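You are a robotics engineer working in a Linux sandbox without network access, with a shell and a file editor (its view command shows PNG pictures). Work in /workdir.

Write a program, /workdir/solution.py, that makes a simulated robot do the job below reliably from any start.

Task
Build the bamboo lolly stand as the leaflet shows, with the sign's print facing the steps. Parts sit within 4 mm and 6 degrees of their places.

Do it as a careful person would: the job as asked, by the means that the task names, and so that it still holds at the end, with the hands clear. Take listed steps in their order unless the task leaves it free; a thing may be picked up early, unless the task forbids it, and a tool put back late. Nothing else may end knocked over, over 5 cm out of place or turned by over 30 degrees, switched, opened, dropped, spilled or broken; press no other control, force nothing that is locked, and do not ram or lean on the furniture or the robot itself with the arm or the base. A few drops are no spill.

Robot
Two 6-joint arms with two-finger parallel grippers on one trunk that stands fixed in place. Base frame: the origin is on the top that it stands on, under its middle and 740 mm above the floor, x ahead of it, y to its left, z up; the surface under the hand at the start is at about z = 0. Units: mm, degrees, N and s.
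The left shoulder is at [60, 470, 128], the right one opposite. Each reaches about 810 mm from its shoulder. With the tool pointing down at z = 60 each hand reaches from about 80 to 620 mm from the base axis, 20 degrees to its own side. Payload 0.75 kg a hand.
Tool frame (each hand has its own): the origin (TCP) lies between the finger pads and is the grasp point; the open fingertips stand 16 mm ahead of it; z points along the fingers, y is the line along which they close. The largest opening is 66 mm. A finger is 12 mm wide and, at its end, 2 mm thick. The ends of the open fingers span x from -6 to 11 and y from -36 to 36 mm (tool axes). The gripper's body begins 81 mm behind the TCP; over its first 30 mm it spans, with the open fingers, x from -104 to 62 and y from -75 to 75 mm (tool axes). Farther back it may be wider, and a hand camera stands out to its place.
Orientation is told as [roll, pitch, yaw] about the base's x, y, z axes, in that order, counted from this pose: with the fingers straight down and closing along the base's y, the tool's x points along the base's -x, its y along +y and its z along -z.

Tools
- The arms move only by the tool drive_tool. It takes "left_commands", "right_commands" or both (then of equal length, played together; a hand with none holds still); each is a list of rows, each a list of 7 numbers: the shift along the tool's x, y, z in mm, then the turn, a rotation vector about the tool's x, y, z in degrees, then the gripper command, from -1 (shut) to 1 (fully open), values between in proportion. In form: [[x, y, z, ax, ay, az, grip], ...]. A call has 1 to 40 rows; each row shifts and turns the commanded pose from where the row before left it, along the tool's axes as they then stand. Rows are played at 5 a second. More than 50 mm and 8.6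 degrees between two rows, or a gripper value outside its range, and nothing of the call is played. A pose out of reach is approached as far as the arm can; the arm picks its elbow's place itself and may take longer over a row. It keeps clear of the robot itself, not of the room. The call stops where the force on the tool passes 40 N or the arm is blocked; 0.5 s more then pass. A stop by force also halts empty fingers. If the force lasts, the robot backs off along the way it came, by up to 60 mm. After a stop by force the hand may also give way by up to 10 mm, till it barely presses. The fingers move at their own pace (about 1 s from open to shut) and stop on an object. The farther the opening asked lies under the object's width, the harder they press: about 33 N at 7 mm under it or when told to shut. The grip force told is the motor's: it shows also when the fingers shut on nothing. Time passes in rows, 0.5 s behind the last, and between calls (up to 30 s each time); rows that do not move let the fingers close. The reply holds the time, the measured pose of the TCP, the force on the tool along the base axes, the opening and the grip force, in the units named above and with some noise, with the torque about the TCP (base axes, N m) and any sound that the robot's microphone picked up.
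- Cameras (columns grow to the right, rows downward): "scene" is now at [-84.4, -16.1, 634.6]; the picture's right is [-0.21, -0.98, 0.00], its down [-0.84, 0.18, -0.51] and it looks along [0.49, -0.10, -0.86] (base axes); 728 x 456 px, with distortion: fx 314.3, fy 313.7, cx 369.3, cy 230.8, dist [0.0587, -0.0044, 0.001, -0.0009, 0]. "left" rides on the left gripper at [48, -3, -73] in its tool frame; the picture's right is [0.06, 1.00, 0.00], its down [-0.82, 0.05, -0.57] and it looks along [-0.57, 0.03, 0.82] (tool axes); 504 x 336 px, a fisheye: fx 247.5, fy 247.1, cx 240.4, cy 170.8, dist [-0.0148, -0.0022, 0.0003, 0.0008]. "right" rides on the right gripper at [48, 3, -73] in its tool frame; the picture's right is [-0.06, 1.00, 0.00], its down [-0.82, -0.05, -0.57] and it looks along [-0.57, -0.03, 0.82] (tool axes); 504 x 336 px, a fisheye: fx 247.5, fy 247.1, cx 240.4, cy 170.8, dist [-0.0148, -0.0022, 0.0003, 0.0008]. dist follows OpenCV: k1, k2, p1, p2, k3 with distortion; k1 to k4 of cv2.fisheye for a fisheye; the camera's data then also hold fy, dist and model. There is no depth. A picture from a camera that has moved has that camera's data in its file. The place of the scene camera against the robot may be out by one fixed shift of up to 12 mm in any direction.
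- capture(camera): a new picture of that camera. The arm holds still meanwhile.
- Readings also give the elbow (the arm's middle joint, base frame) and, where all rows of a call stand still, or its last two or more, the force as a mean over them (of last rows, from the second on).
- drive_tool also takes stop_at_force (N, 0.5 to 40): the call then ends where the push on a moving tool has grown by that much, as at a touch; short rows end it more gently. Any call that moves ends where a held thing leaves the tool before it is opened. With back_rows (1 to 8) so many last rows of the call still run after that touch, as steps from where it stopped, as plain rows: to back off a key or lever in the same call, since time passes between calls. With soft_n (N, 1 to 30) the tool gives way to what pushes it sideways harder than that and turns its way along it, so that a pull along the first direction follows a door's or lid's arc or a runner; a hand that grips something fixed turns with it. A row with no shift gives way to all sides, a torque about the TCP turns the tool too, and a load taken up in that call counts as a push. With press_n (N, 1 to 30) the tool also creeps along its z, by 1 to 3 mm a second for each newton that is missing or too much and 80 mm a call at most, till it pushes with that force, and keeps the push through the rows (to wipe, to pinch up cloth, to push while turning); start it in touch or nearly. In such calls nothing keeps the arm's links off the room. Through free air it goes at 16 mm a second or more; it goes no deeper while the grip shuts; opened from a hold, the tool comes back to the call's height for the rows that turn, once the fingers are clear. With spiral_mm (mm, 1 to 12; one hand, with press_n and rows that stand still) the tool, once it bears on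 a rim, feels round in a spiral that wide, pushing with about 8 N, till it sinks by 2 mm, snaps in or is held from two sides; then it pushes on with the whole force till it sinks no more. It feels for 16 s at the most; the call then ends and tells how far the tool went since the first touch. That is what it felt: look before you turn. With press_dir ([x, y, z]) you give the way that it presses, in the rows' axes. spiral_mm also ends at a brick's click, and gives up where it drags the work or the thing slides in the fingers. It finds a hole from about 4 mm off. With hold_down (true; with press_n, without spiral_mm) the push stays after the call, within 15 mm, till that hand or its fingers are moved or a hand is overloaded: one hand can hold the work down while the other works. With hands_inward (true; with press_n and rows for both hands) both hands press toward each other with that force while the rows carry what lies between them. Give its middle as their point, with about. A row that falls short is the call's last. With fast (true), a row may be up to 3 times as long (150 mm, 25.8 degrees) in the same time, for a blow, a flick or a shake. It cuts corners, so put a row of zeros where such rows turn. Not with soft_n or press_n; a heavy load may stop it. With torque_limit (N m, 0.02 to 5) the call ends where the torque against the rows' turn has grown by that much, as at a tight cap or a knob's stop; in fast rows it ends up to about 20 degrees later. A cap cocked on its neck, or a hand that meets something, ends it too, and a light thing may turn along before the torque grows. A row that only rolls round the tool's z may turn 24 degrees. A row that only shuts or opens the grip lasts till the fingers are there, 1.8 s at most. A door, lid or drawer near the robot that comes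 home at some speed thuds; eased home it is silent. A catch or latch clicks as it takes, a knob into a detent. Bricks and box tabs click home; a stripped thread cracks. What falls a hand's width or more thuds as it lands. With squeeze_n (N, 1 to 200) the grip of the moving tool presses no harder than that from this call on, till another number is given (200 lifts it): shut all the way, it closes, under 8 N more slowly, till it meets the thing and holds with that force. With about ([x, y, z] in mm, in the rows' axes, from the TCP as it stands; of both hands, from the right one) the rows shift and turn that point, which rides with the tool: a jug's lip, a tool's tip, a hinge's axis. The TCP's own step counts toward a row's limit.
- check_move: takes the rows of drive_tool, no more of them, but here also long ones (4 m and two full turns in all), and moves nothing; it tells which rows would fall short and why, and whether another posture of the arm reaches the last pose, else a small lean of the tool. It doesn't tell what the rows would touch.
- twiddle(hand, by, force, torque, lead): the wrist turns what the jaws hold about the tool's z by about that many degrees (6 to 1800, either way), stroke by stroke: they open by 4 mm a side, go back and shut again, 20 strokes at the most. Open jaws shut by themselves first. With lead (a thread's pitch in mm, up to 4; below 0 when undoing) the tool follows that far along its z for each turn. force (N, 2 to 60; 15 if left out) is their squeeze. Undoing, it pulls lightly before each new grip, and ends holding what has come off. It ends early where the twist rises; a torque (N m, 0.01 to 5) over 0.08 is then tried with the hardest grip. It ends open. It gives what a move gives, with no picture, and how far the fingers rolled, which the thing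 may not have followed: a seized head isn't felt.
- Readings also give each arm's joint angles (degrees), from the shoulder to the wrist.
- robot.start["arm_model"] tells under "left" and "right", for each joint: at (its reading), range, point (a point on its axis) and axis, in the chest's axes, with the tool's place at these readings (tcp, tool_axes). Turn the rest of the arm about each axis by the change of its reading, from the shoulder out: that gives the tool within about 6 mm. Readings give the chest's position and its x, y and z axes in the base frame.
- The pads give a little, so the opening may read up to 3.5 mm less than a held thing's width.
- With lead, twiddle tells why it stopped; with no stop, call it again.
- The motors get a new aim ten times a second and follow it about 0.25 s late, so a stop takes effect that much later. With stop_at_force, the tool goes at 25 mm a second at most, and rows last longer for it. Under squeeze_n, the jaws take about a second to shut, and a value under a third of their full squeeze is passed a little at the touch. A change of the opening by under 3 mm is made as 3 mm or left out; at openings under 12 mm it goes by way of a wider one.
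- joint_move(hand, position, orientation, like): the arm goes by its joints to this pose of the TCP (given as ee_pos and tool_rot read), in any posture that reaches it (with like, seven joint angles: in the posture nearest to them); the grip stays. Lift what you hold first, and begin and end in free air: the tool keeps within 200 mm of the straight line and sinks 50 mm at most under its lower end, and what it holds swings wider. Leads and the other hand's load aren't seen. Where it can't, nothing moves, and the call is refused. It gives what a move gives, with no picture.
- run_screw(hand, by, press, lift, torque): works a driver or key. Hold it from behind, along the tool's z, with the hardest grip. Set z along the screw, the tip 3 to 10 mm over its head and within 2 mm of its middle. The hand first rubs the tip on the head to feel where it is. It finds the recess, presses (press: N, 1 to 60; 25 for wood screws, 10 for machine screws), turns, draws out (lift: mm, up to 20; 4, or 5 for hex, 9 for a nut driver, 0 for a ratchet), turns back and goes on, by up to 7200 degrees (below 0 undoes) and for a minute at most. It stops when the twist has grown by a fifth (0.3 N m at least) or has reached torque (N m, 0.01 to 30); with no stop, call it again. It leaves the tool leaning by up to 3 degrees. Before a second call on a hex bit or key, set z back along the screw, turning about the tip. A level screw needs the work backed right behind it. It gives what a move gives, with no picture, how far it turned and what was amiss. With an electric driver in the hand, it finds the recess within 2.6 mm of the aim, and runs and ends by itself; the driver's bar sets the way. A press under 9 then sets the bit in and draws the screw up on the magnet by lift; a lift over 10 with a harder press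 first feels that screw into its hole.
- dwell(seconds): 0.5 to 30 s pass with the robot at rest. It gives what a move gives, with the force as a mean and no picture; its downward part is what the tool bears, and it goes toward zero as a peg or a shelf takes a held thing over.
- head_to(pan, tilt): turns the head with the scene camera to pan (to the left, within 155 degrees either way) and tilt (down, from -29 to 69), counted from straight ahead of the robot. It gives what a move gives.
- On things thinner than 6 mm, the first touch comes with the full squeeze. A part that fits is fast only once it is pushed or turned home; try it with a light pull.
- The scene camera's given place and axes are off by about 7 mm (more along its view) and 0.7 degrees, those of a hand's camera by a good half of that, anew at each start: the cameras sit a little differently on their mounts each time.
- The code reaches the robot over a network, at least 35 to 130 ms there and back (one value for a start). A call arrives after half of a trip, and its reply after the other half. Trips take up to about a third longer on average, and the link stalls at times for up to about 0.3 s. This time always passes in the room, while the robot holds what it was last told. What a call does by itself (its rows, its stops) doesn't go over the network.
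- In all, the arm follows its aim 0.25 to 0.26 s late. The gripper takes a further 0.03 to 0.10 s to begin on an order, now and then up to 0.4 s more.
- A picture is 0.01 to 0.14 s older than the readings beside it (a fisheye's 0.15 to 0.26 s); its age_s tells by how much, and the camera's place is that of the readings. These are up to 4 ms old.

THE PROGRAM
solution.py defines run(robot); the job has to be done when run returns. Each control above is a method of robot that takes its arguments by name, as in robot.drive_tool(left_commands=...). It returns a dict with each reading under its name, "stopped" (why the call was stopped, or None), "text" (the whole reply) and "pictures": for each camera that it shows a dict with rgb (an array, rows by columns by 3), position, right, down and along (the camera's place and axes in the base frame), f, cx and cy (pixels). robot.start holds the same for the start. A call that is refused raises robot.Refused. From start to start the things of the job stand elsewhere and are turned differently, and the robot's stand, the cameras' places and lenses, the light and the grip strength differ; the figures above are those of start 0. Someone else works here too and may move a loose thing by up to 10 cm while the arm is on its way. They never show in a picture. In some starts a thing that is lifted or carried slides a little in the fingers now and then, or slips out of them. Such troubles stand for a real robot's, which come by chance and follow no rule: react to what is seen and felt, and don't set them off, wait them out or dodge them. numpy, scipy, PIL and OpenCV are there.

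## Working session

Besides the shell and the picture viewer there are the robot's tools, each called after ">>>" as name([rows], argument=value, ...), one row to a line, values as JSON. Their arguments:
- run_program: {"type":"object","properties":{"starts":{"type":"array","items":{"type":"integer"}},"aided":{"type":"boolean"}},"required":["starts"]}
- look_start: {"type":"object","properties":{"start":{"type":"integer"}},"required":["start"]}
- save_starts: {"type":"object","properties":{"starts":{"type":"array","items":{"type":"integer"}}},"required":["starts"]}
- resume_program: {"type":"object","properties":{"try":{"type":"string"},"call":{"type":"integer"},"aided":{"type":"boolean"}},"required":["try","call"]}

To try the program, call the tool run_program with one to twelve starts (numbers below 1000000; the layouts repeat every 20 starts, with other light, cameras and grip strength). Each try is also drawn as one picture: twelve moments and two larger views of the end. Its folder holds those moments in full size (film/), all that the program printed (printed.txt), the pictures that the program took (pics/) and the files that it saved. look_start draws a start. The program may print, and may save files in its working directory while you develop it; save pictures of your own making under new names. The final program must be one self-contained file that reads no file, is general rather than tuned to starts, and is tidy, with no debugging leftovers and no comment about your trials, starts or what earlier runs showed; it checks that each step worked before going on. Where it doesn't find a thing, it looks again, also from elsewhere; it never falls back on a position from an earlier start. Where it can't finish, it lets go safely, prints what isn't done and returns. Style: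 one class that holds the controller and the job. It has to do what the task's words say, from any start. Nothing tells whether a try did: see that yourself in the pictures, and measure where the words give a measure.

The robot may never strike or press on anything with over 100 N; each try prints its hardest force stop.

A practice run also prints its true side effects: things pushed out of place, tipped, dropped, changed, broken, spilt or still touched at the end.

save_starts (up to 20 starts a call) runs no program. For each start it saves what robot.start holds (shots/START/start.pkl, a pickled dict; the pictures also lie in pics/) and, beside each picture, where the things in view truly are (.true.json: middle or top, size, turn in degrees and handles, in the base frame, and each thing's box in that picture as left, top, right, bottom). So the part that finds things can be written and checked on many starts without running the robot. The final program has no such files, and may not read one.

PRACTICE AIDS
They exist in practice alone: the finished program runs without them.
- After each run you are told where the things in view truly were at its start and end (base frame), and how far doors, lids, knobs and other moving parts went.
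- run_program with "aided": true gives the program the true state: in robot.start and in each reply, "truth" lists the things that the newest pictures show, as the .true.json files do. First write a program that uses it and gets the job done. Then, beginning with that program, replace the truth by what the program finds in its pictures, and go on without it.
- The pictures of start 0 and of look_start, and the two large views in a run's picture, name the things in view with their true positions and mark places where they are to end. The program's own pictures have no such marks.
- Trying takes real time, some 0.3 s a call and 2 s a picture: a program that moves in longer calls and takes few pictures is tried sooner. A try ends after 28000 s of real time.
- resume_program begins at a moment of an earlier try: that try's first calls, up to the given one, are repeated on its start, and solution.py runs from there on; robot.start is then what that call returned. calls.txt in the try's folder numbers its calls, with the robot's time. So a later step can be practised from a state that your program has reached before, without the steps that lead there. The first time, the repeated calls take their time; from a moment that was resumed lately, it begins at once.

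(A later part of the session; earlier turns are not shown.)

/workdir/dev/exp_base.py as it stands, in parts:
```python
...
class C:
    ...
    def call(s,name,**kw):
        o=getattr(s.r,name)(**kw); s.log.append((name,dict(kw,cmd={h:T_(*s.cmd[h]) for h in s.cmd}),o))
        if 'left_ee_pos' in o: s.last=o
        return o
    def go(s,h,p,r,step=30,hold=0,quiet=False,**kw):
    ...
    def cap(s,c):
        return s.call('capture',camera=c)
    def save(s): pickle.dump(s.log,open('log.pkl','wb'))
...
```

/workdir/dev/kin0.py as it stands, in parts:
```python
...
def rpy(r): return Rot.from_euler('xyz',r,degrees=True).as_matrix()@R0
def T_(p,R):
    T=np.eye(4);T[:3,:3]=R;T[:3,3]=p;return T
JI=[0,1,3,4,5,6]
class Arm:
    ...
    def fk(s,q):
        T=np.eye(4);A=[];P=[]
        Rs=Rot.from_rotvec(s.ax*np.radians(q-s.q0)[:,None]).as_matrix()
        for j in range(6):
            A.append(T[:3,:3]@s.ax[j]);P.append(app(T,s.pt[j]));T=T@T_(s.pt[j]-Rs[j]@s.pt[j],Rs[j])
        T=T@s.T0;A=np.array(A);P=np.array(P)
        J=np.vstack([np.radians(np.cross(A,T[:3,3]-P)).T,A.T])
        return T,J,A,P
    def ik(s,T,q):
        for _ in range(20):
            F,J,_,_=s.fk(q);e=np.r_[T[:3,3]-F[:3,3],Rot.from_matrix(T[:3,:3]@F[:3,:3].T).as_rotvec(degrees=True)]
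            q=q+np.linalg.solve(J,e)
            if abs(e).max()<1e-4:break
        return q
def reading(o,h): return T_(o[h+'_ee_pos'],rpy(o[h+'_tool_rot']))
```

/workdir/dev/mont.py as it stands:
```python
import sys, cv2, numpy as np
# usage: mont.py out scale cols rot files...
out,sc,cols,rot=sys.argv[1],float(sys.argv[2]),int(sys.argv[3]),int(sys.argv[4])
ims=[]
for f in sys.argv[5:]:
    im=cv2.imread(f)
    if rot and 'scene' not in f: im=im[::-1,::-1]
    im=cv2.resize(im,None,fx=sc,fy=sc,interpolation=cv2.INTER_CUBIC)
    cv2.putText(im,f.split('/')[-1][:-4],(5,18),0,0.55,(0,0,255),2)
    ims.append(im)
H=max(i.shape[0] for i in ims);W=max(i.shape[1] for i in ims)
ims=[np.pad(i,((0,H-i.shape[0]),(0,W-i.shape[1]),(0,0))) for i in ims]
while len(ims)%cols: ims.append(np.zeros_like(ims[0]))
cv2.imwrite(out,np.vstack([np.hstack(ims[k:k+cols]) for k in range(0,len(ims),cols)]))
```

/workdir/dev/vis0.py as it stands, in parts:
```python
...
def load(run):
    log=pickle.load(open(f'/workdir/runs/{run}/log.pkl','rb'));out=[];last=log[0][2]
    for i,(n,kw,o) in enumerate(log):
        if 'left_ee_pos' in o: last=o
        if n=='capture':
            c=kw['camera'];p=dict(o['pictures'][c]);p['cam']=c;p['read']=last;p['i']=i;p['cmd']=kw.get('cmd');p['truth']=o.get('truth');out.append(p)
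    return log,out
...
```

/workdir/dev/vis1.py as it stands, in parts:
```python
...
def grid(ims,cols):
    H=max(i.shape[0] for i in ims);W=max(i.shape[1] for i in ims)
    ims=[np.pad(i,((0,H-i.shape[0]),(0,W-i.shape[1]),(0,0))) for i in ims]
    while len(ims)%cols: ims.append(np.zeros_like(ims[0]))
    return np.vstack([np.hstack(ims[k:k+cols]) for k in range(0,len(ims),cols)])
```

View /workdir/dev/m1.png

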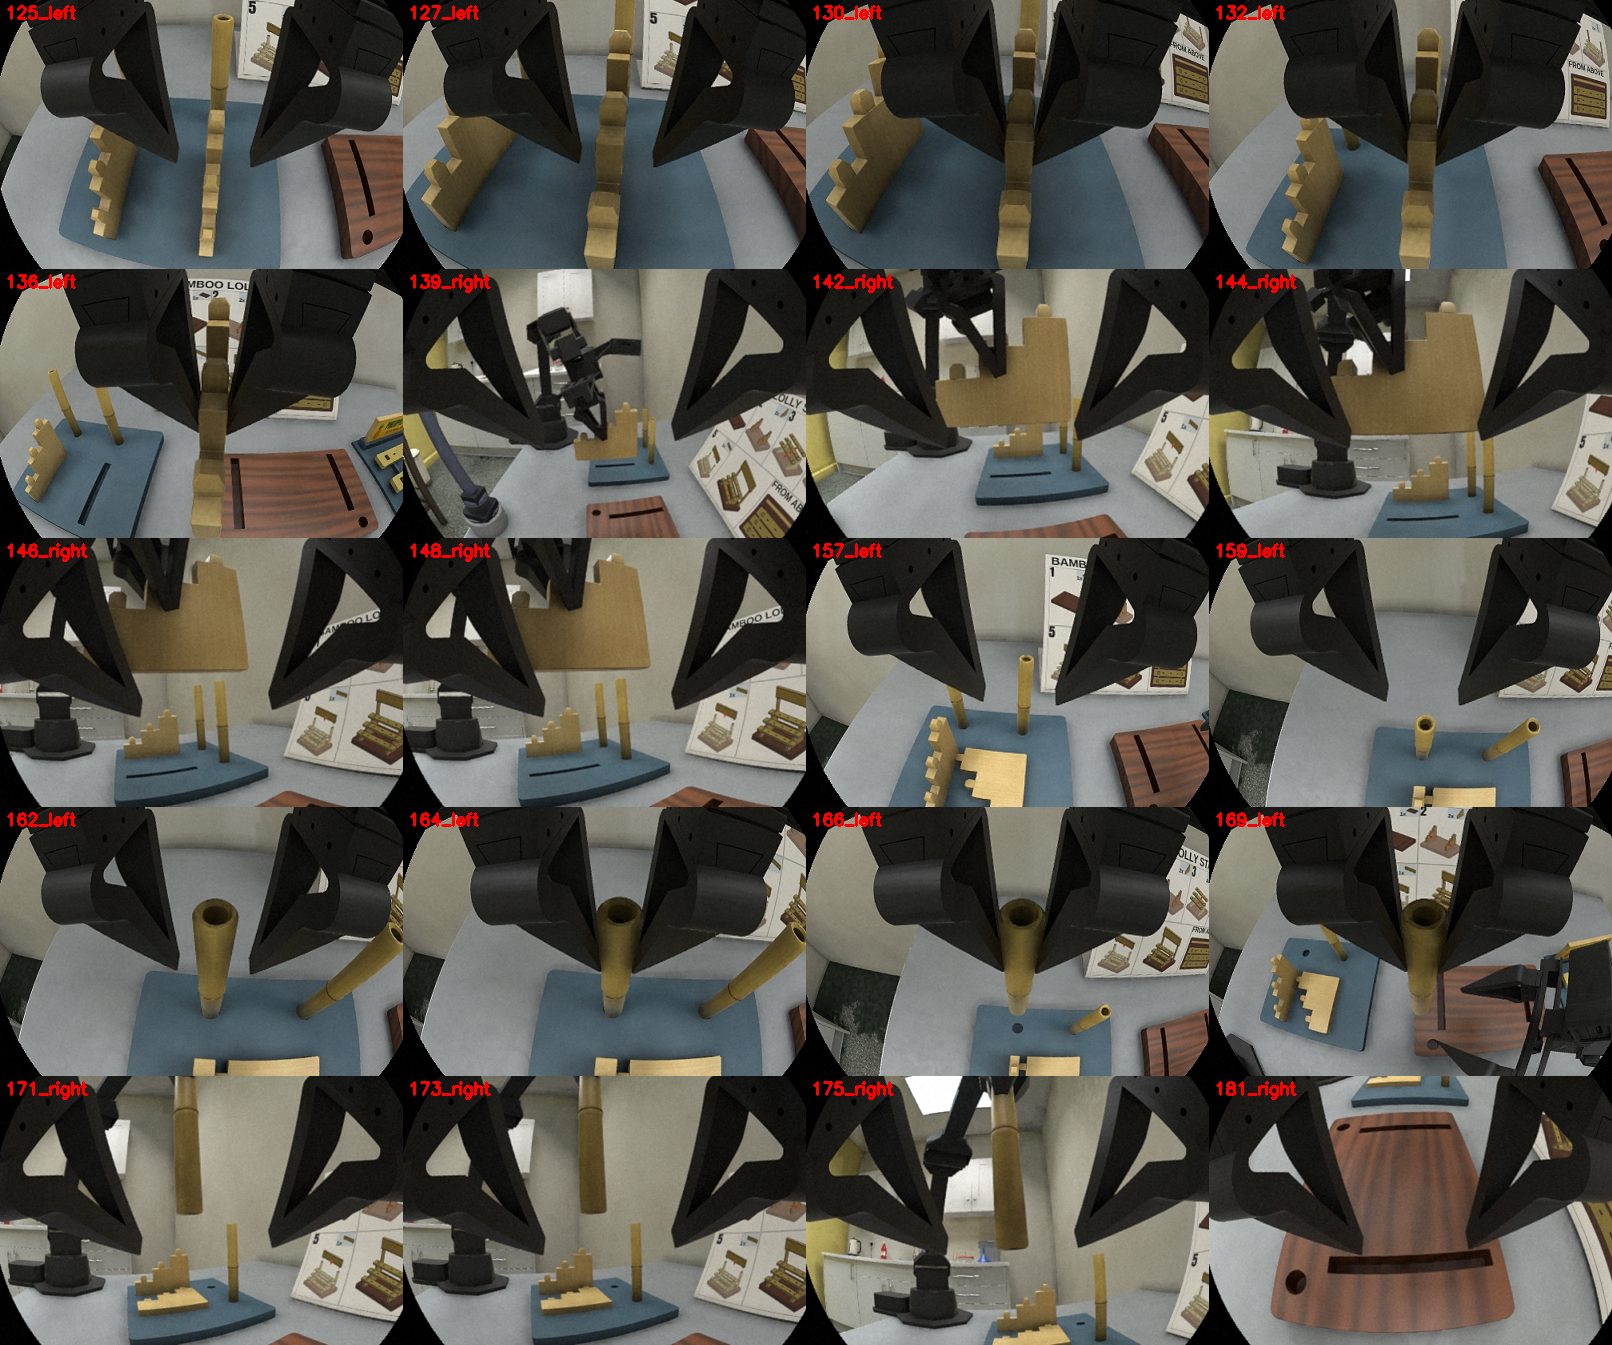

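```bash
cd /workdir/dev; cat > t9.py <<'E'
from kin0 import *
np.set_printoptions(suppress=True,linewidth=200,precision=2)
log,P=load('005_start0');st=log[0][2];h='left';arm=Arm(st,h)
q0=None
for i,(n,kw,o) in enumerate(log[4:101]):
    q=arm.ik(reading(o,h),np.array(o[h+'_joint angles'])[JI]);qc=arm.ik(kw['cmd'][h],q)
    if q0 is None:q0=qc;p0=kw['cmd'][h][:3,3]
    if i<17 or 33<=i<=65: print(i,qc-q0,q-q0,np.array(o[h+'_ee_pos'])-p0,o[h+'_force'])
def crop(f,x0,y0,x1,y1,z):
    im=cv2.imread('../runs/005_start0/pics/'+f)[::-1,::-1][y0:y1,x0:x1];im=cv2.resize(im,None,fx=z,fy=z,interpolation=cv2.INTER_CUBIC)
    return (255*(im/255.)**.6).astype(np.uint8)
from vis1 import grid
cv2.imwrite('m1.png',grid([crop('139_right.png',120,30,320,250,2.5),crop('142_right.png',140,20,350,220,2.5),crop('146_right.png',230,100,330,190,5),crop('175_right.png',205,150,305,240,5),crop('162_left.png',220,90,320,190,5),crop('181_right.png',130,190,260,290,4)],3))
E
python3 t9.py
```

```text
0 [0. 0. 0. 0. 0. 0.] [-0.02 -1.06 -0.13 -0.32  0.11  0.33] [1.2 0.3 9.6] [1.2, -1.9, 2.3]
1 [ 0.25  0.   -0.   -0.    0.   -0.  ] [ 0.08 -0.8   0.21 -0.28 -0.18  0.33] [0.2 0.3 5.7] [-0.8, 4.2, 1.1]
2 [ 0.5  0.  -0.  -0.   0.  -0. ] [ 0.36 -0.73  0.21 -0.37 -0.14  0.32] [-1.7 -0.4  5.1] [-1.0, 3.7, 0.6]
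3 [ 0.75  0.   -0.   -0.    0.   -0.  ] [ 0.67 -0.68  0.26 -0.36 -0.14  0.23] [-4.2 -1.3  4.4] [-1.5, 2.7, 0.7]
4 [ 1.  0. -0. -0.  0. -0.] [ 0.99 -0.64  0.15 -0.36 -0.08  0.35] [-6.6 -2.6  4.6] [-1.4, 4.4, -0.3]
5 [ 0.75  0.   -0.   -0.    0.    0.  ] [ 0.99 -0.63  0.16 -0.36 -0.1   0.35] [-6.6 -2.6  4.5] [-2.7, 4.7, -0.6]
6 [ 0.5  0.  -0.  -0.   0.  -0. ] [ 0.77 -0.65  0.17 -0.36 -0.09  0.13] [-4.9 -1.8  4.6] [-2.1, 3.4, 0.1]
7 [ 0.25  0.   -0.   -0.    0.   -0.  ] [ 0.53 -0.59  0.16 -0.36 -0.15 -0.11] [-3.  -1.2  4.1] [-2.1, 3.6, 0.1]
8 [-0.  0. -0.  0.  0. -0.] [ 0.06 -0.53  0.06 -0.26 -0.1  -0.09] [0.4 0.  4.2] [-3.1, 5.3, -0.2]
9 [-0.25  0.   -0.   -0.    0.   -0.  ] [-0.03 -0.5   0.06 -0.36 -0.13  0.03] [1.5 0.4 3.9] [-1.3, 1.7, 2.0]
10 [-0.5  0.  -0.  -0.   0.  -0. ] [-0.25 -0.51  0.08 -0.36 -0.14  0.01] [3.1 1.2 3.9] [-3.2, 5.9, -0.3]
11 [-0.75  0.   -0.   -0.    0.   -0.  ] [-0.47 -0.53  0.12 -0.36 -0.17 -0.01] [4.8 2.1 3.8] [-2.2, 4.9, -0.8]
12 [-1.  0. -0.  0.  0.  0.] [-0.82 -0.48  0.12 -0.25 -0.12  0.03] [7.  3.3 3.4] [-0.4, -1.5, 1.4]
13 [-0.75  0.   -0.   -0.    0.   -0.  ] [-0.81 -0.45  0.12 -0.25 -0.14  0.23] [7.  3.2 3.2] [0.3, 0.3, 0.6]
14 [-0.5  0.  -0.   0.   0.  -0. ] [-0.56 -0.46  0.2  -0.27 -0.41  0.29] [5.4 1.8 2.9] [0.7, -1.5, 3.1]
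15 [-0.25  0.   -0.   -0.    0.   -0.  ] [-0.32 -0.43  0.15 -0.35 -0.18  0.24] [3.6 1.6 2.9] [-1.7, 5.1, -1.1]
16 [-0.  0. -0. -0.  0. -0.] [-0.01 -0.42  0.12 -0.46 -0.16  0.37] [1.5 0.6 2.9] [-2.4, 6.1, -0.7]
33 [ 0.   0.   0.4 -0.   0.  -0. ] [ 0.   -0.34 -0.25 -0.24  0.22 -0.06] [0.9 0.  4.2] [-2.8, 3.8, 0.0]
34 [0.  0.  0.8 0.  0.  0. ] [-0.03 -0.37  0.53 -0.21 -0.24 -0.09] [0.3 1.7 0.4] [1.9, -3.3, 2.5]
35 [ 0.   0.   1.2  0.   0.  -0. ] [-0.05 -0.34  0.54 -0.18  0.02 -0.12] [0.  2.6 0.1] [-0.5, 2.1, 1.2]
36 [ 0.   0.   1.6 -0.   0.   0. ] [-0.02 -0.31  1.03 -0.23  0.1  -0.09] [-1.1  4.8 -2.7] [1.7, -2.9, 2.5]
37 [ 0.   0.   1.2  0.   0.  -0. ] [-0.02 -0.28  1.02 -0.24 -0.02 -0.08] [-0.9  4.4 -2.9] [0.3, -0.6, 1.4]
38 [ 0.   0.   0.8  0.   0.  -0. ] [-0.02 -0.28  1.02 -0.24 -0.02 -0.08] [-0.9  4.4 -2.9] [-3.6, 8.1, -1.7]
39 [ 0.   0.   0.4 -0.   0.   0. ] [-0.01 -0.23  0.38 -0.18  0.07 -0.08] [-0.1  2.   0. ] [-4.3, 9.6, -1.5]
40 [-0.  0. -0. -0.  0. -0.] [-0.05 -0.21 -0.12 -0.12  0.14 -0.13] [0.8 0.3 2.4] [-2.8, 4.5, 0.5]
41 [-0.   0.  -0.4 -0.   0.  -0. ] [-0.04 -0.2  -0.17 -0.13  0.08 -0.12] [ 0.9 -0.1  2.6] [-4.5, 7.4, -1.7]
42 [ 0.   0.  -0.8 -0.   0.  -0. ] [-0.02 -0.22 -0.46 -0.27 -0.   -0.07] [ 1.8 -1.4  4.2] [-3.3, 8.6, -2.2]
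43 [ 0.   0.  -1.2 -0.   0.  -0. ] [ 0.01 -0.23 -0.94 -0.21  0.08 -0.05] [ 2.1 -3.2  6.8] [-4.5, 10.0, -2.6]
44 [-0.   0.  -1.6  0.   0.  -0. ] [ 0.02 -0.12 -1.55 -0.36  0.1  -0.03] [ 3.6 -5.3  9.1] [0.4, 1.1, 1.0]
45 [ 0.   0.  -1.2 -0.   0.  -0. ] [ 0.03 -0.19 -1.37 -0.38 -0.21 -0.01] [ 3.7 -5.6  8.8] [2.4, -5.0, 3.1]
46 [ 0.   0.  -0.8 -0.   0.   0. ] [-0.   -0.14 -1.19 -0.26 -0.26 -0.06] [ 3.3 -5.1  7.4] [1.1, -2.7, 1.8]
47 [-0.   0.  -0.4 -0.   0.  -0. ] [ 0.01 -0.15 -0.88 -0.29  0.15 -0.05] [ 2.2 -2.6  5.8] [-0.3, 1.5, 0.5]
48 [-0.  0. -0. -0.  0. -0.] [ 0.   -0.12 -0.51 -0.27 -0.04 -0.05] [ 1.8 -1.8  3.7] [2.1, -4.5, 3.2]
49 [ 0.   0.  -0.   0.4  0.  -0. ] [ 0.01 -0.18 -0.4  -0.15  0.09 -0.07] [ 1.  -1.1  3.6] [-0.8, 3.4, -0.2]
50 [ 0.   0.  -0.   0.8  0.  -0. ] [ 0.04 -0.09 -0.52  0.26  0.19  0.  ] [-0.5 -2.   3.5] [0.1, -0.2, -0.4]
51 [ 0.   0.  -0.   1.2  0.  -0. ] [ 0.05 -0.16 -0.39  0.77  0.08  0.03] [-2.2 -2.6  3.4] [1.3, -0.3, 1.1]
52 [-0.   0.  -0.   1.6  0.  -0. ] [ 0.05 -0.05 -0.47  1.08  0.11 -0.03] [-3.1 -3.2  2.9] [1.0, -1.2, 0.5]
53 [-0.   0.  -0.   1.2  0.  -0. ] [ 0.05 -0.07 -0.42  1.08  0.08 -0.03] [-3.1 -3.1  2.8] [-1.2, 0.9, 0.3]
54 [ 0.   0.  -0.   0.8  0.  -0. ] [ 0.03 -0.09 -0.39  0.48  0.23 -0.05] [-1.4 -1.6  2.8] [0.8, -1.1, 2.0]
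55 [ 0.   0.  -0.   0.4  0.  -0. ] [ 0.03 -0.09 -0.37  0.48  0.22 -0.05] [-1.4 -1.6  2.7] [-0.3, 0.6, 1.7]
56 [ 0.  0. -0. -0.  0. -0.] [ 0.02 -0.04 -0.4  -0.22  0.26 -0.05] [ 0.9 -0.5  2.4] [-1.7, 4.2, -1.3]
57 [-0.   0.  -0.  -0.4  0.  -0. ] [ 0.01 -0.05 -0.38 -0.54  0.08 -0.1 ] [ 2.2 -0.5  2.4] [2.4, -2.8, 2.6]
58 [ 0.   0.  -0.  -0.8  0.   0. ] [ 0.04 -0.09 -0.27 -1.26 -0.02  0.05] [4.2 0.5 2.2] [-0.1, 1.6, -0.8]
59 [ 0.   0.  -0.  -1.2  0.  -0. ] [ 0.03 -0.08 -0.28 -1.25  0.08  0.03] [4.1 0.8 2.2] [-2.3, 5.6, -1.7]
60 [-0.   0.  -0.  -1.6  0.  -0. ] [ 0.03 -0.05 -0.27 -1.66 -0.03  0.01] [5.5 1.1 1.9] [-0.6, 0.5, 0.0]
61 [ 0.   0.  -0.  -1.2  0.  -0. ] [ 0.05 -0.07 -0.23 -1.73  0.27  0.03] [5.1 2.2 1.9] [-1.1, 1.8, 0.1]
62 [ 0.   0.  -0.  -0.8  0.  -0. ] [ 0.03 -0.07 -0.21 -1.25 -0.01 -0.06] [4.1 0.8 1.7] [-0.3, 0.1, 0.4]
63 [-0.   0.  -0.  -0.4  0.  -0. ] [ 0.03 -0.02 -0.29 -0.94  0.1  -0.02] [3.1 0.4 1.7] [-0.4, 3.7, -1.2]
64 [ 0.  0. -0.  0.  0. -0.] [ 0.04 -0.07 -0.21 -0.43  0.02  0.01] [ 1.4 -0.3  1.7] [-2.3, 3.7, -0.3]
65 [ 0.   0.  -0.   0.   0.4  0. ] [ 0.04 -0.02 -0.27 -0.42  0.13  0.01] [ 1.3 -0.2  1.6] [2.1, -5.3, 2.8]
```

View /workdir/dev/m1.png

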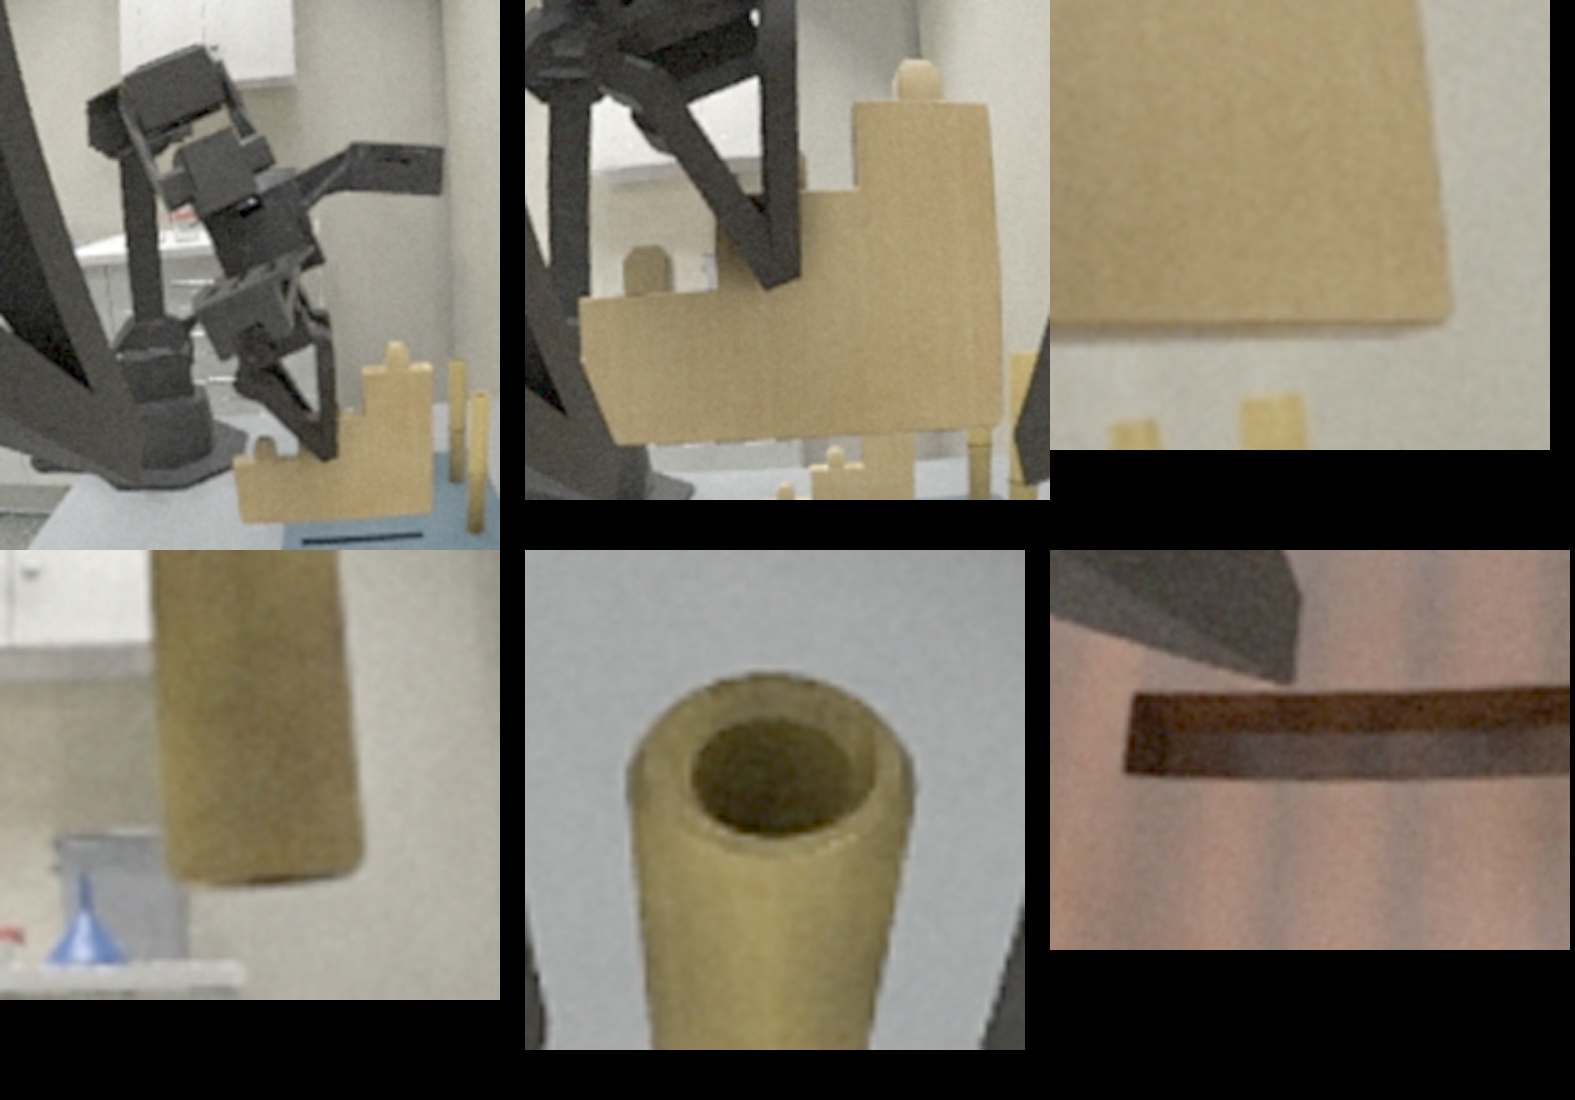

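```bash
cd /workdir
cat > dev/e4.py <<'E'
OFF={'right':np.array([1.14,0.56,-0.49,-3.35,1.02,-0.34]),'left':np.array([0.83,-0.29,0.43,-0.79,-1.56,-0.23])}
def run(robot):
    c=C(robot); c.arm={h:Arm(robot.start,h) for h in('left','right')}
    try: body(c)
    finally: c.save()
def qnow(c,h): return np.array(c.last[h+'_joint angles'])[JI]
def tgo(c,h,p,r,**kw):
    a=c.arm[h];q=a.ik(T_(p,rpy(r)),qnow(c,h));T=a.fk(q-OFF[h])[0]
    return c.go(h,T[:3,3],T[:3,:3],**kw)
def body(c):
    c.call('head_to',pan=0,tilt=58)
    c.go('left',[300,350,300],[0,0,0]);
    h='right';c.g[h]=0.6
    tgo(c,h,[345,-141,120],[0,0,93]);tgo(c,h,[345,-141,60],[0,0,93],hold=5);c.cap(h);tgo(c,h,[345,-141,22],[0,0,93],hold=5,step=5);c.cap(h);c.cap('scene')
    tgo(c,h,[265,-120,22],[0,0,70],hold=5,step=5);c.cap(h);c.cap('scene')
    tgo(c,h,[200,-90,22],[0,0,45],hold=5,step=5);c.cap(h);c.cap('scene')
    tgo(c,h,[200,-90,150],[0,0,45],hold=5,step=10);c.cap('scene')
    P=np.array([250,-100,150.]);c.go(h,P,[0,0,60]);c.call('dwell',seconds=25)
    rad=np.array([190,370,0.]);rad/=np.linalg.norm(rad);tan=np.array([-rad[1],rad[0],0]);dn=np.array([0,0,-1.])
    for name,d in(('tan',tan),('rad',rad),('down',dn)):
        out=[]
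        for k in list(range(1,21))+list(range(19,-1,-1)):
            o=c.go(h,P+d*k*.4*(1 if name!='down' else 2),[0,0,60],quiet=True)
            e=np.array(o[h+'_ee_pos'])-P;out.append([e@tan,e@rad,e@dn])
        print(name);print(np.round(out,1).T.tolist())
        c.call('dwell',seconds=25)
E
(cat dev/exp_base.py; sed -n '/^JI=/,$p' dev/kin0.py; echo "def app(T,P): return P@T[:3,:3].T+T[:3,3]"; cat dev/e4.py) > solution.py
```

```text
(no output)
```

>>> run_program(starts=[0], aided=true)

```text
start 0: the program ran to its end; ended at 227 s after 141 calls; force stops 1, the hardest at 40 N; side effects: none; picture: runs/006_start0/film.png
truly, at the start (base frame, mm): lolly stand base middle [321.0, -57.0, 12.0], turned 93.0 degrees; stepped side middle [307.0, 331.0, 57.0], turned -90.0 degrees; bamboo pole middle [414.0, 330.0, 80.0], turned -90.0 degrees; stepped side middle [306.0, 231.0, 57.0], turned -90.0 degrees; bamboo pole middle [413.0, 230.0, 80.0], turned -90.0 degrees; slotted rail middle [273.0, -396.0, 23.0], turned -79.0 degrees; slotted rail middle [334.0, -384.0, 23.0], turned -79.0 degrees; slotted rail middle [394.0, -372.0, 23.0], turned -79.0 degrees; price sign middle [452.0, -360.0, 48.0], turned -79.0 degrees; pole board middle [341.0, 280.0, 8.0], turned -90.0 degrees; lolly stand leaflet middle [616.0, -10.0, 133.0], turned -90.0 degrees; rail board middle [359.0, -379.0, 12.0], turned -79.0 degrees
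truly, at the end (base frame, mm): lolly stand base middle [299.0, -32.0, 12.0], turned 82.0 degrees; stepped side middle [307.0, 331.0, 57.0], turned -90.0 degrees; bamboo pole middle [414.0, 330.0, 80.0], turned -90.0 degrees; stepped side middle [306.0, 231.0, 57.0], turned -90.0 degrees; bamboo pole middle [413.0, 230.0, 80.0], turned -90.0 degrees; slotted rail middle [273.0, -396.0, 23.0], turned -79.0 degrees; slotted rail middle [334.0, -384.0, 23.0], turned -79.0 degrees; slotted rail middle [394.0, -372.0, 23.0], turned -79.0 degrees; price sign middle [452.0, -360.0, 48.0], turned -79.0 degrees; pole board middle [341.0, 280.0, 8.0], turned -90.0 degrees; rail board middle [359.0, -379.0, 12.0], turned -79.0 degrees; lolly stand leaflet middle [616.0, -10.0, 133.0], turned -90.0 degrees
the hardest at 40 N', 'stopped in row 7 (right hand): the force on the tool passed its limit at 40 N (the readings are from after the stop); the commanded pose is now the measured one']
right cmd [197.4 -87.6 151.8]  got [199.7, -89.8, 139.9] [2.6, 1.5, 43.0] [0.5, 1.1, -4.6] None w 53.1 t 24.7
right cmd [ 250. -100.  150.] [ 0  0 60] got [247.4, -100.6, 153.4] [0.1, -0.6, 60.0] [-5.4, -7.8, -2.9] None w 53.1 t 26.0
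tan
[[0.6, 0.6, 0.5, 0.5, 0.5, 0.6, 0.6, 1.0, 1.1, 1.4, 1.6, 2.0, 2.7, 3.1, 3.2, 3.4, 4.0, 4.8, 5.2, 5.2, 5.3, 5.3, 5.4, 5.4, 5.4, 5.2, 5.0, 4.9, 4.9, 4.0, 3.9, 3.9, 3.8, 2.1, 2.0, 1.5, 1.5, 1.3, 1.2, 1.0], [-0.2, -0.2, -0.1, -0.3, -0.3, -0.4, -0.4, -0.5, -0.5, -0.5, -0.5, -0.5, -0.7, -0.7, -0.8, -0.8, -0.7, -0.5, -0.5, -0.5, -0.6, -0.6, -0.6, -0.6, -0.6, -0.6, -0.7, -0.7, -0.7, -0.7, -0.8, -0.8, -0.7, -0.7, -0.7, -0.6, -0.6, -0.7, -0.6, -0.7], [-2.9, -2.8, -2.8, -2.7, -2.5, -2.4, -2.0, -1.9, -1.8, -1.9, -1.9, -1.8, -2.0, -1.9, -1.9, -1.6, -1.6, -1.5, -1.4, -1.4, -1.3, -1.3, -1.2, -1.1, -1.0, -1.0, -0.9, -0.9, -0.9, -0.8, -0.8, -0.7, -0.7, -1.1, -1.1, -0.8, -0.8, -0.7, -0.7, -0.8]]
rad
[[-0.2, -0.2, -0.2, -0.2, -0.3, -0.3, -0.8, -0.7, -0.7, -0.7, -0.6, -0.6, -0.6, -0.9, -0.9, -0.9, -0.9, -0.9, -0.9, -1.0, -1.1, -1.1, -1.1, -1.1, -1.1, -1.1, -1.1, -1.1, -1.2, -1.1, -1.1, -1.0, -1.0, -1.0, -1.0, -1.0, -1.0, -1.1, -1.2, -1.2], [-0.6, -0.6, -0.4, -0.4, -0.3, -0.2, 0.5, 1.2, 1.4, 1.5, 2.2, 2.5, 2.6, 3.6, 3.7, 3.9, 4.1, 5.0, 5.2, 5.9, 6.0, 6.1, 6.2, 6.0, 6.0, 5.9, 5.3, 5.1, 5.0, 4.8, 4.3, 3.7, 3.5, 2.9, 2.7, 2.6, 2.4, 1.4, 0.4, 0.4], [0.0, 0.0, -0.1, -0.1, -0.2, -0.2, -1.0, -2.3, -2.4, -2.6, -3.5, -3.7, -3.7, -4.4, -4.5, -4.1, -4.2, -3.4, -3.4, -2.4, -2.4, -2.5, -2.5, -2.3, -2.1, -2.0, -1.5, -1.3, -1.1, -1.0, 0.1, 0.4, 0.5, 1.4, 1.5, 1.6, 1.7, 3.2, 4.3, 4.3]]
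down
[[-1.3, -1.3, -1.3, -1.3, -1.3, -1.2, -1.3, -1.3, -1.3, -1.3, -1.2, -1.1, -1.2, -1.1, -1.1, -1.0, -1.1, -1.0, -1.0, -1.0, -1.0, -1.2, -1.1, -1.1, -1.0, -1.0, -1.0, -0.9, -1.0, -0.7, -0.7, -0.7, -0.6, -0.6, -0.9, -1.0, -0.8, -1.0, -1.0, -0.9], [0.0, 0.1, 0.2, 0.2, 0.2, 0.3, -0.3, -0.1, 0.1, -0.1, -0.1, -0.2, -0.3, -0.3, -0.6, -0.7, -0.6, -0.7, -0.5, -0.2, -0.2, -0.3, -0.3, -0.4, -0.8, -0.8, -1.4, -1.3, -1.6, -1.6, -1.6, -2.4, -2.3, -2.1, -2.2, -2.4, -1.5, -1.6, -1.7, -2.2], [3.1, 3.5, 3.6, 4.3, 4.4, 4.5, 6.0, 6.1, 6.5, 7.1, 8.2, 8.3, 9.1, 9.4, 9.8, 10.3, 11.6, 12.4, 12.5, 12.7, 12.8, 12.7, 12.7, 12.7, 12.8, 12.7, 12.6, 12.4, 12.0, 11.8, 11.6, 11.5, 11.2, 10.3, 9.4, 9.1, 7.9, 7.4, 7.1, 6.5]]
```

```bash
cd /workdir/dev; cut -c1-220 ../runs/006_start0/printed.txt | head -7; cat > t10.py <<'E'
from kin0 import *
np.set_printoptions(suppress=True,linewidth=200,precision=2)
log,P=load('006_start0');st=log[0][2];h='right';arm=Arm(st,h)
i0=[i for i,l in enumerate(log) if l[0]=='dwell']
for n,kw,o in log[i0[0]:i0[0]+41]:
    q=arm.ik(reading(o,h),np.array(o[h+'_joint angles'])[JI]);qc=arm.ik(kw['cmd'][h],q);J=arm.fk(q)[1]
    tau=np.degrees(J[:3].T@np.array(o[h+'_force']))/1000+J[3:].T@np.array(o[h+'_wrist_torque'])
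    print('qc0 %.2f q0 %.2f tau0 %.2f | qc5 %.2f q5 %.2f'%(qc[0],q[0],tau[0],qc[5],q[5]),o[h+'_joint angles'][0],o[h+'_joint angles'][6],(qc-q)[1:5])
E
python3 t10.py; cd ..; P=runs/006_start0/pics; python3 dev/mont.py dev/m1.png 0.8 4 1 $(ls $P/*_right.png | tail -4)
```

```text
left cmd [300. 350. 300.] [0 0 0] got [302.9, 346.7, 297.5] [-0.3, 0.0, -0.1] [6.7, -4.0, 4.2] None w 65.9 t 3.9
right cmd [ 344.  -138.2  122.1]  got [342.8, -136.9, 129.7] [1.0, -3.3, 90.3] [0.9, 1.6, 3.3] None w 53.0 t 7.1
right cmd [ 344.7 -138.6   62.2]  got [344.0, -138.0, 68.6] [1.1, -3.4, 90.1] [0.2, 0.1, 4.0] None w 53.0 t 9.1
right cmd [ 345.3 -138.8   24.3]  got [347.0, -136.8, 42.3] [0.5, -3.6, 90.4] [-1.3, -2.6, 26.3] None w 53.8 t 12.4
right cmd [ 264.6 -117.8   24.1]  got [291.3, -126.1, 40.8] [-0.1, -3.8, 66.9] [18.7, -7.3, 22.0] None w 50.4 t 17.7
RESET ['clock: 17.7', "right joints allow a turn about the tool's z of: [180.0, -160.0]"]
right cmd [199.2 -87.9  24.1]  got [278.3, -120.0, 40.8] [-0.3, -3.3, 60.9] [0.1, 1.5, 0.8] stopped in row 7 (right hand): the force on the tool passed its limit at 40 N (the readings are from after the stop); the comman
qc0 62.81 q0 62.95 tau0 0.10 | qc5 2.76 q5 2.82 62.9 2.8 [ 0.4  -0.    0.12 -0.  ]
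qc0 62.86 q0 62.95 tau0 -0.05 | qc5 2.81 q5 2.82 62.9 2.8 [ 0.4  -0.    0.12 -0.  ]
qc0 62.92 q0 62.95 tau0 0.07 | qc5 2.87 q5 2.82 62.9 2.8 [ 0.4  -0.02  0.12  0.01]
qc0 62.97 q0 62.93 tau0 0.24 | qc5 2.92 q5 2.81 62.9 2.8 [ 0.39 -0.    0.12  0.01]
qc0 63.03 q0 62.94 tau0 0.19 | qc5 2.98 q5 2.81 62.9 2.8 [ 0.41 -0.05  0.12  0.04]
qc0 63.08 q0 62.94 tau0 0.12 | qc5 3.03 q5 2.81 62.9 2.8 [ 0.34  0.01  0.12 -0.05]
qc0 63.14 q0 62.94 tau0 -0.24 | qc5 3.09 q5 2.82 62.9 2.8 [ 0.36 -0.04  0.12 -0.02]
qc0 63.20 q0 62.94 tau0 -0.05 | qc5 3.14 q5 2.82 62.9 2.8 [ 0.35 -0.1   0.12  0.05]
qc0 63.25 q0 63.00 tau0 -0.22 | qc5 3.20 q5 2.87 63.0 2.8 [ 0.36 -0.14  0.12  0.07]
qc0 63.31 q0 63.01 tau0 -0.57 | qc5 3.25 q5 2.88 63.0 2.8 [ 0.37 -0.17  0.12  0.09]
qc0 63.36 q0 63.06 tau0 -0.09 | qc5 3.31 q5 2.93 63.1 2.9 [ 0.36 -0.14  0.12  0.07]
qc0 63.42 q0 63.08 tau0 -0.07 | qc5 3.36 q5 2.85 63.1 2.9 [ 0.35 -0.13  0.12  0.07]
qc0 63.47 q0 63.14 tau0 -0.37 | qc5 3.42 q5 2.91 63.2 3.0 [ 0.29 -0.05  0.11 -0.04]
qc0 63.53 q0 63.23 tau0 -0.14 | qc5 3.47 q5 3.00 63.2 3.0 [ 0.34 -0.09  0.11 -0.06]
qc0 63.58 q0 63.29 tau0 -0.74 | qc5 3.53 q5 3.06 63.3 3.1 [ 0.34 -0.1   0.11 -0.04]
qc0 63.64 q0 63.31 tau0 -0.21 | qc5 3.58 q5 3.08 63.3 3.1 [ 0.34 -0.12  0.11 -0.03]
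qc0 63.69 q0 63.34 tau0 -0.10 | qc5 3.64 q5 3.11 63.4 3.2 [ 0.33 -0.16  0.11  0.02]
qc0 63.75 q0 63.42 tau0 -0.14 | qc5 3.69 q5 3.19 63.4 3.2 [ 0.33 -0.15  0.11  0.02]
qc0 63.80 q0 63.52 tau0 -0.47 | qc5 3.75 q5 3.29 63.5 3.3 [ 0.29 -0.12  0.11  0.02]
qc0 63.86 q0 63.58 tau0 -0.36 | qc5 3.80 q5 3.35 63.6 3.4 [ 0.29 -0.14  0.11  0.04]
qc0 63.91 q0 63.58 tau0 -0.25 | qc5 3.86 q5 3.35 63.6 3.4 [ 0.29 -0.14  0.11  0.04]
qc0 63.86 q0 63.60 tau0 -0.34 | qc5 3.80 q5 3.37 63.6 3.4 [ 0.29 -0.16  0.11  0.06]
qc0 63.80 q0 63.60 tau0 -0.31 | qc5 3.75 q5 3.37 63.6 3.4 [ 0.29 -0.16  0.11  0.06]
qc0 63.75 q0 63.61 tau0 0.02 | qc5 3.69 q5 3.38 63.6 3.4 [ 0.3  -0.18  0.11  0.08]
qc0 63.69 q0 63.61 tau0 0.04 | qc5 3.64 q5 3.38 63.6 3.4 [ 0.29 -0.2   0.11  0.1 ]
qc0 63.64 q0 63.61 tau0 0.09 | qc5 3.58 q5 3.38 63.6 3.4 [ 0.29 -0.21  0.11  0.12]
qc0 63.58 q0 63.58 tau0 0.08 | qc5 3.53 q5 3.35 63.6 3.4 [ 0.28 -0.21  0.11  0.12]
qc0 63.53 q0 63.56 tau0 0.01 | qc5 3.47 q5 3.33 63.6 3.3 [ 0.22 -0.14  0.11  0.01]
qc0 63.47 q0 63.54 tau0 0.65 | qc5 3.42 q5 3.31 63.6 3.3 [ 0.23 -0.15  0.11  0.01]
qc0 63.42 q0 63.54 tau0 0.25 | qc5 3.36 q5 3.31 63.6 3.3 [ 0.23 -0.15  0.11  0.01]
qc0 63.36 q0 63.41 tau0 0.68 | qc5 3.31 q5 3.18 63.4 3.2 [ 0.23 -0.16  0.11  0.03]
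qc0 63.31 q0 63.40 tau0 0.52 | qc5 3.25 q5 3.17 63.4 3.2 [ 0.23 -0.17  0.11  0.03]
qc0 63.25 q0 63.40 tau0 0.62 | qc5 3.20 q5 3.17 63.4 3.2 [ 0.23 -0.19  0.11  0.05]
qc0 63.20 q0 63.38 tau0 0.30 | qc5 3.14 q5 3.15 63.4 3.2 [ 0.22 -0.17  0.11  0.05]
qc0 63.14 q0 63.15 tau0 0.26 | qc5 3.09 q5 2.92 63.2 3.0 [ 0.24 -0.13  0.11 -0.02]
qc0 63.08 q0 63.14 tau0 0.12 | qc5 3.03 q5 2.91 63.2 3.0 [ 0.23 -0.12  0.11 -0.02]
qc0 63.03 q0 63.06 tau0 0.37 | qc5 2.98 q5 2.83 63.1 2.9 [ 0.21 -0.14  0.11  0.03]
qc0 62.97 q0 63.06 tau0 0.42 | qc5 2.92 q5 2.83 63.1 2.9 [ 0.21 -0.14  0.11  0.03]
qc0 62.92 q0 63.04 tau0 -0.21 | qc5 2.87 q5 2.81 63.1 2.9 [ 0.22 -0.17  0.11  0.05]
qc0 62.86 q0 63.03 tau0 0.29 | qc5 2.81 q5 2.80 63.1 2.9 [ 0.21 -0.16  0.11  0.04]
qc0 62.81 q0 62.99 tau0 0.14 | qc5 2.76 q5 2.76 63.0 2.8 [ 0.23 -0.17  0.11  0.03]
```

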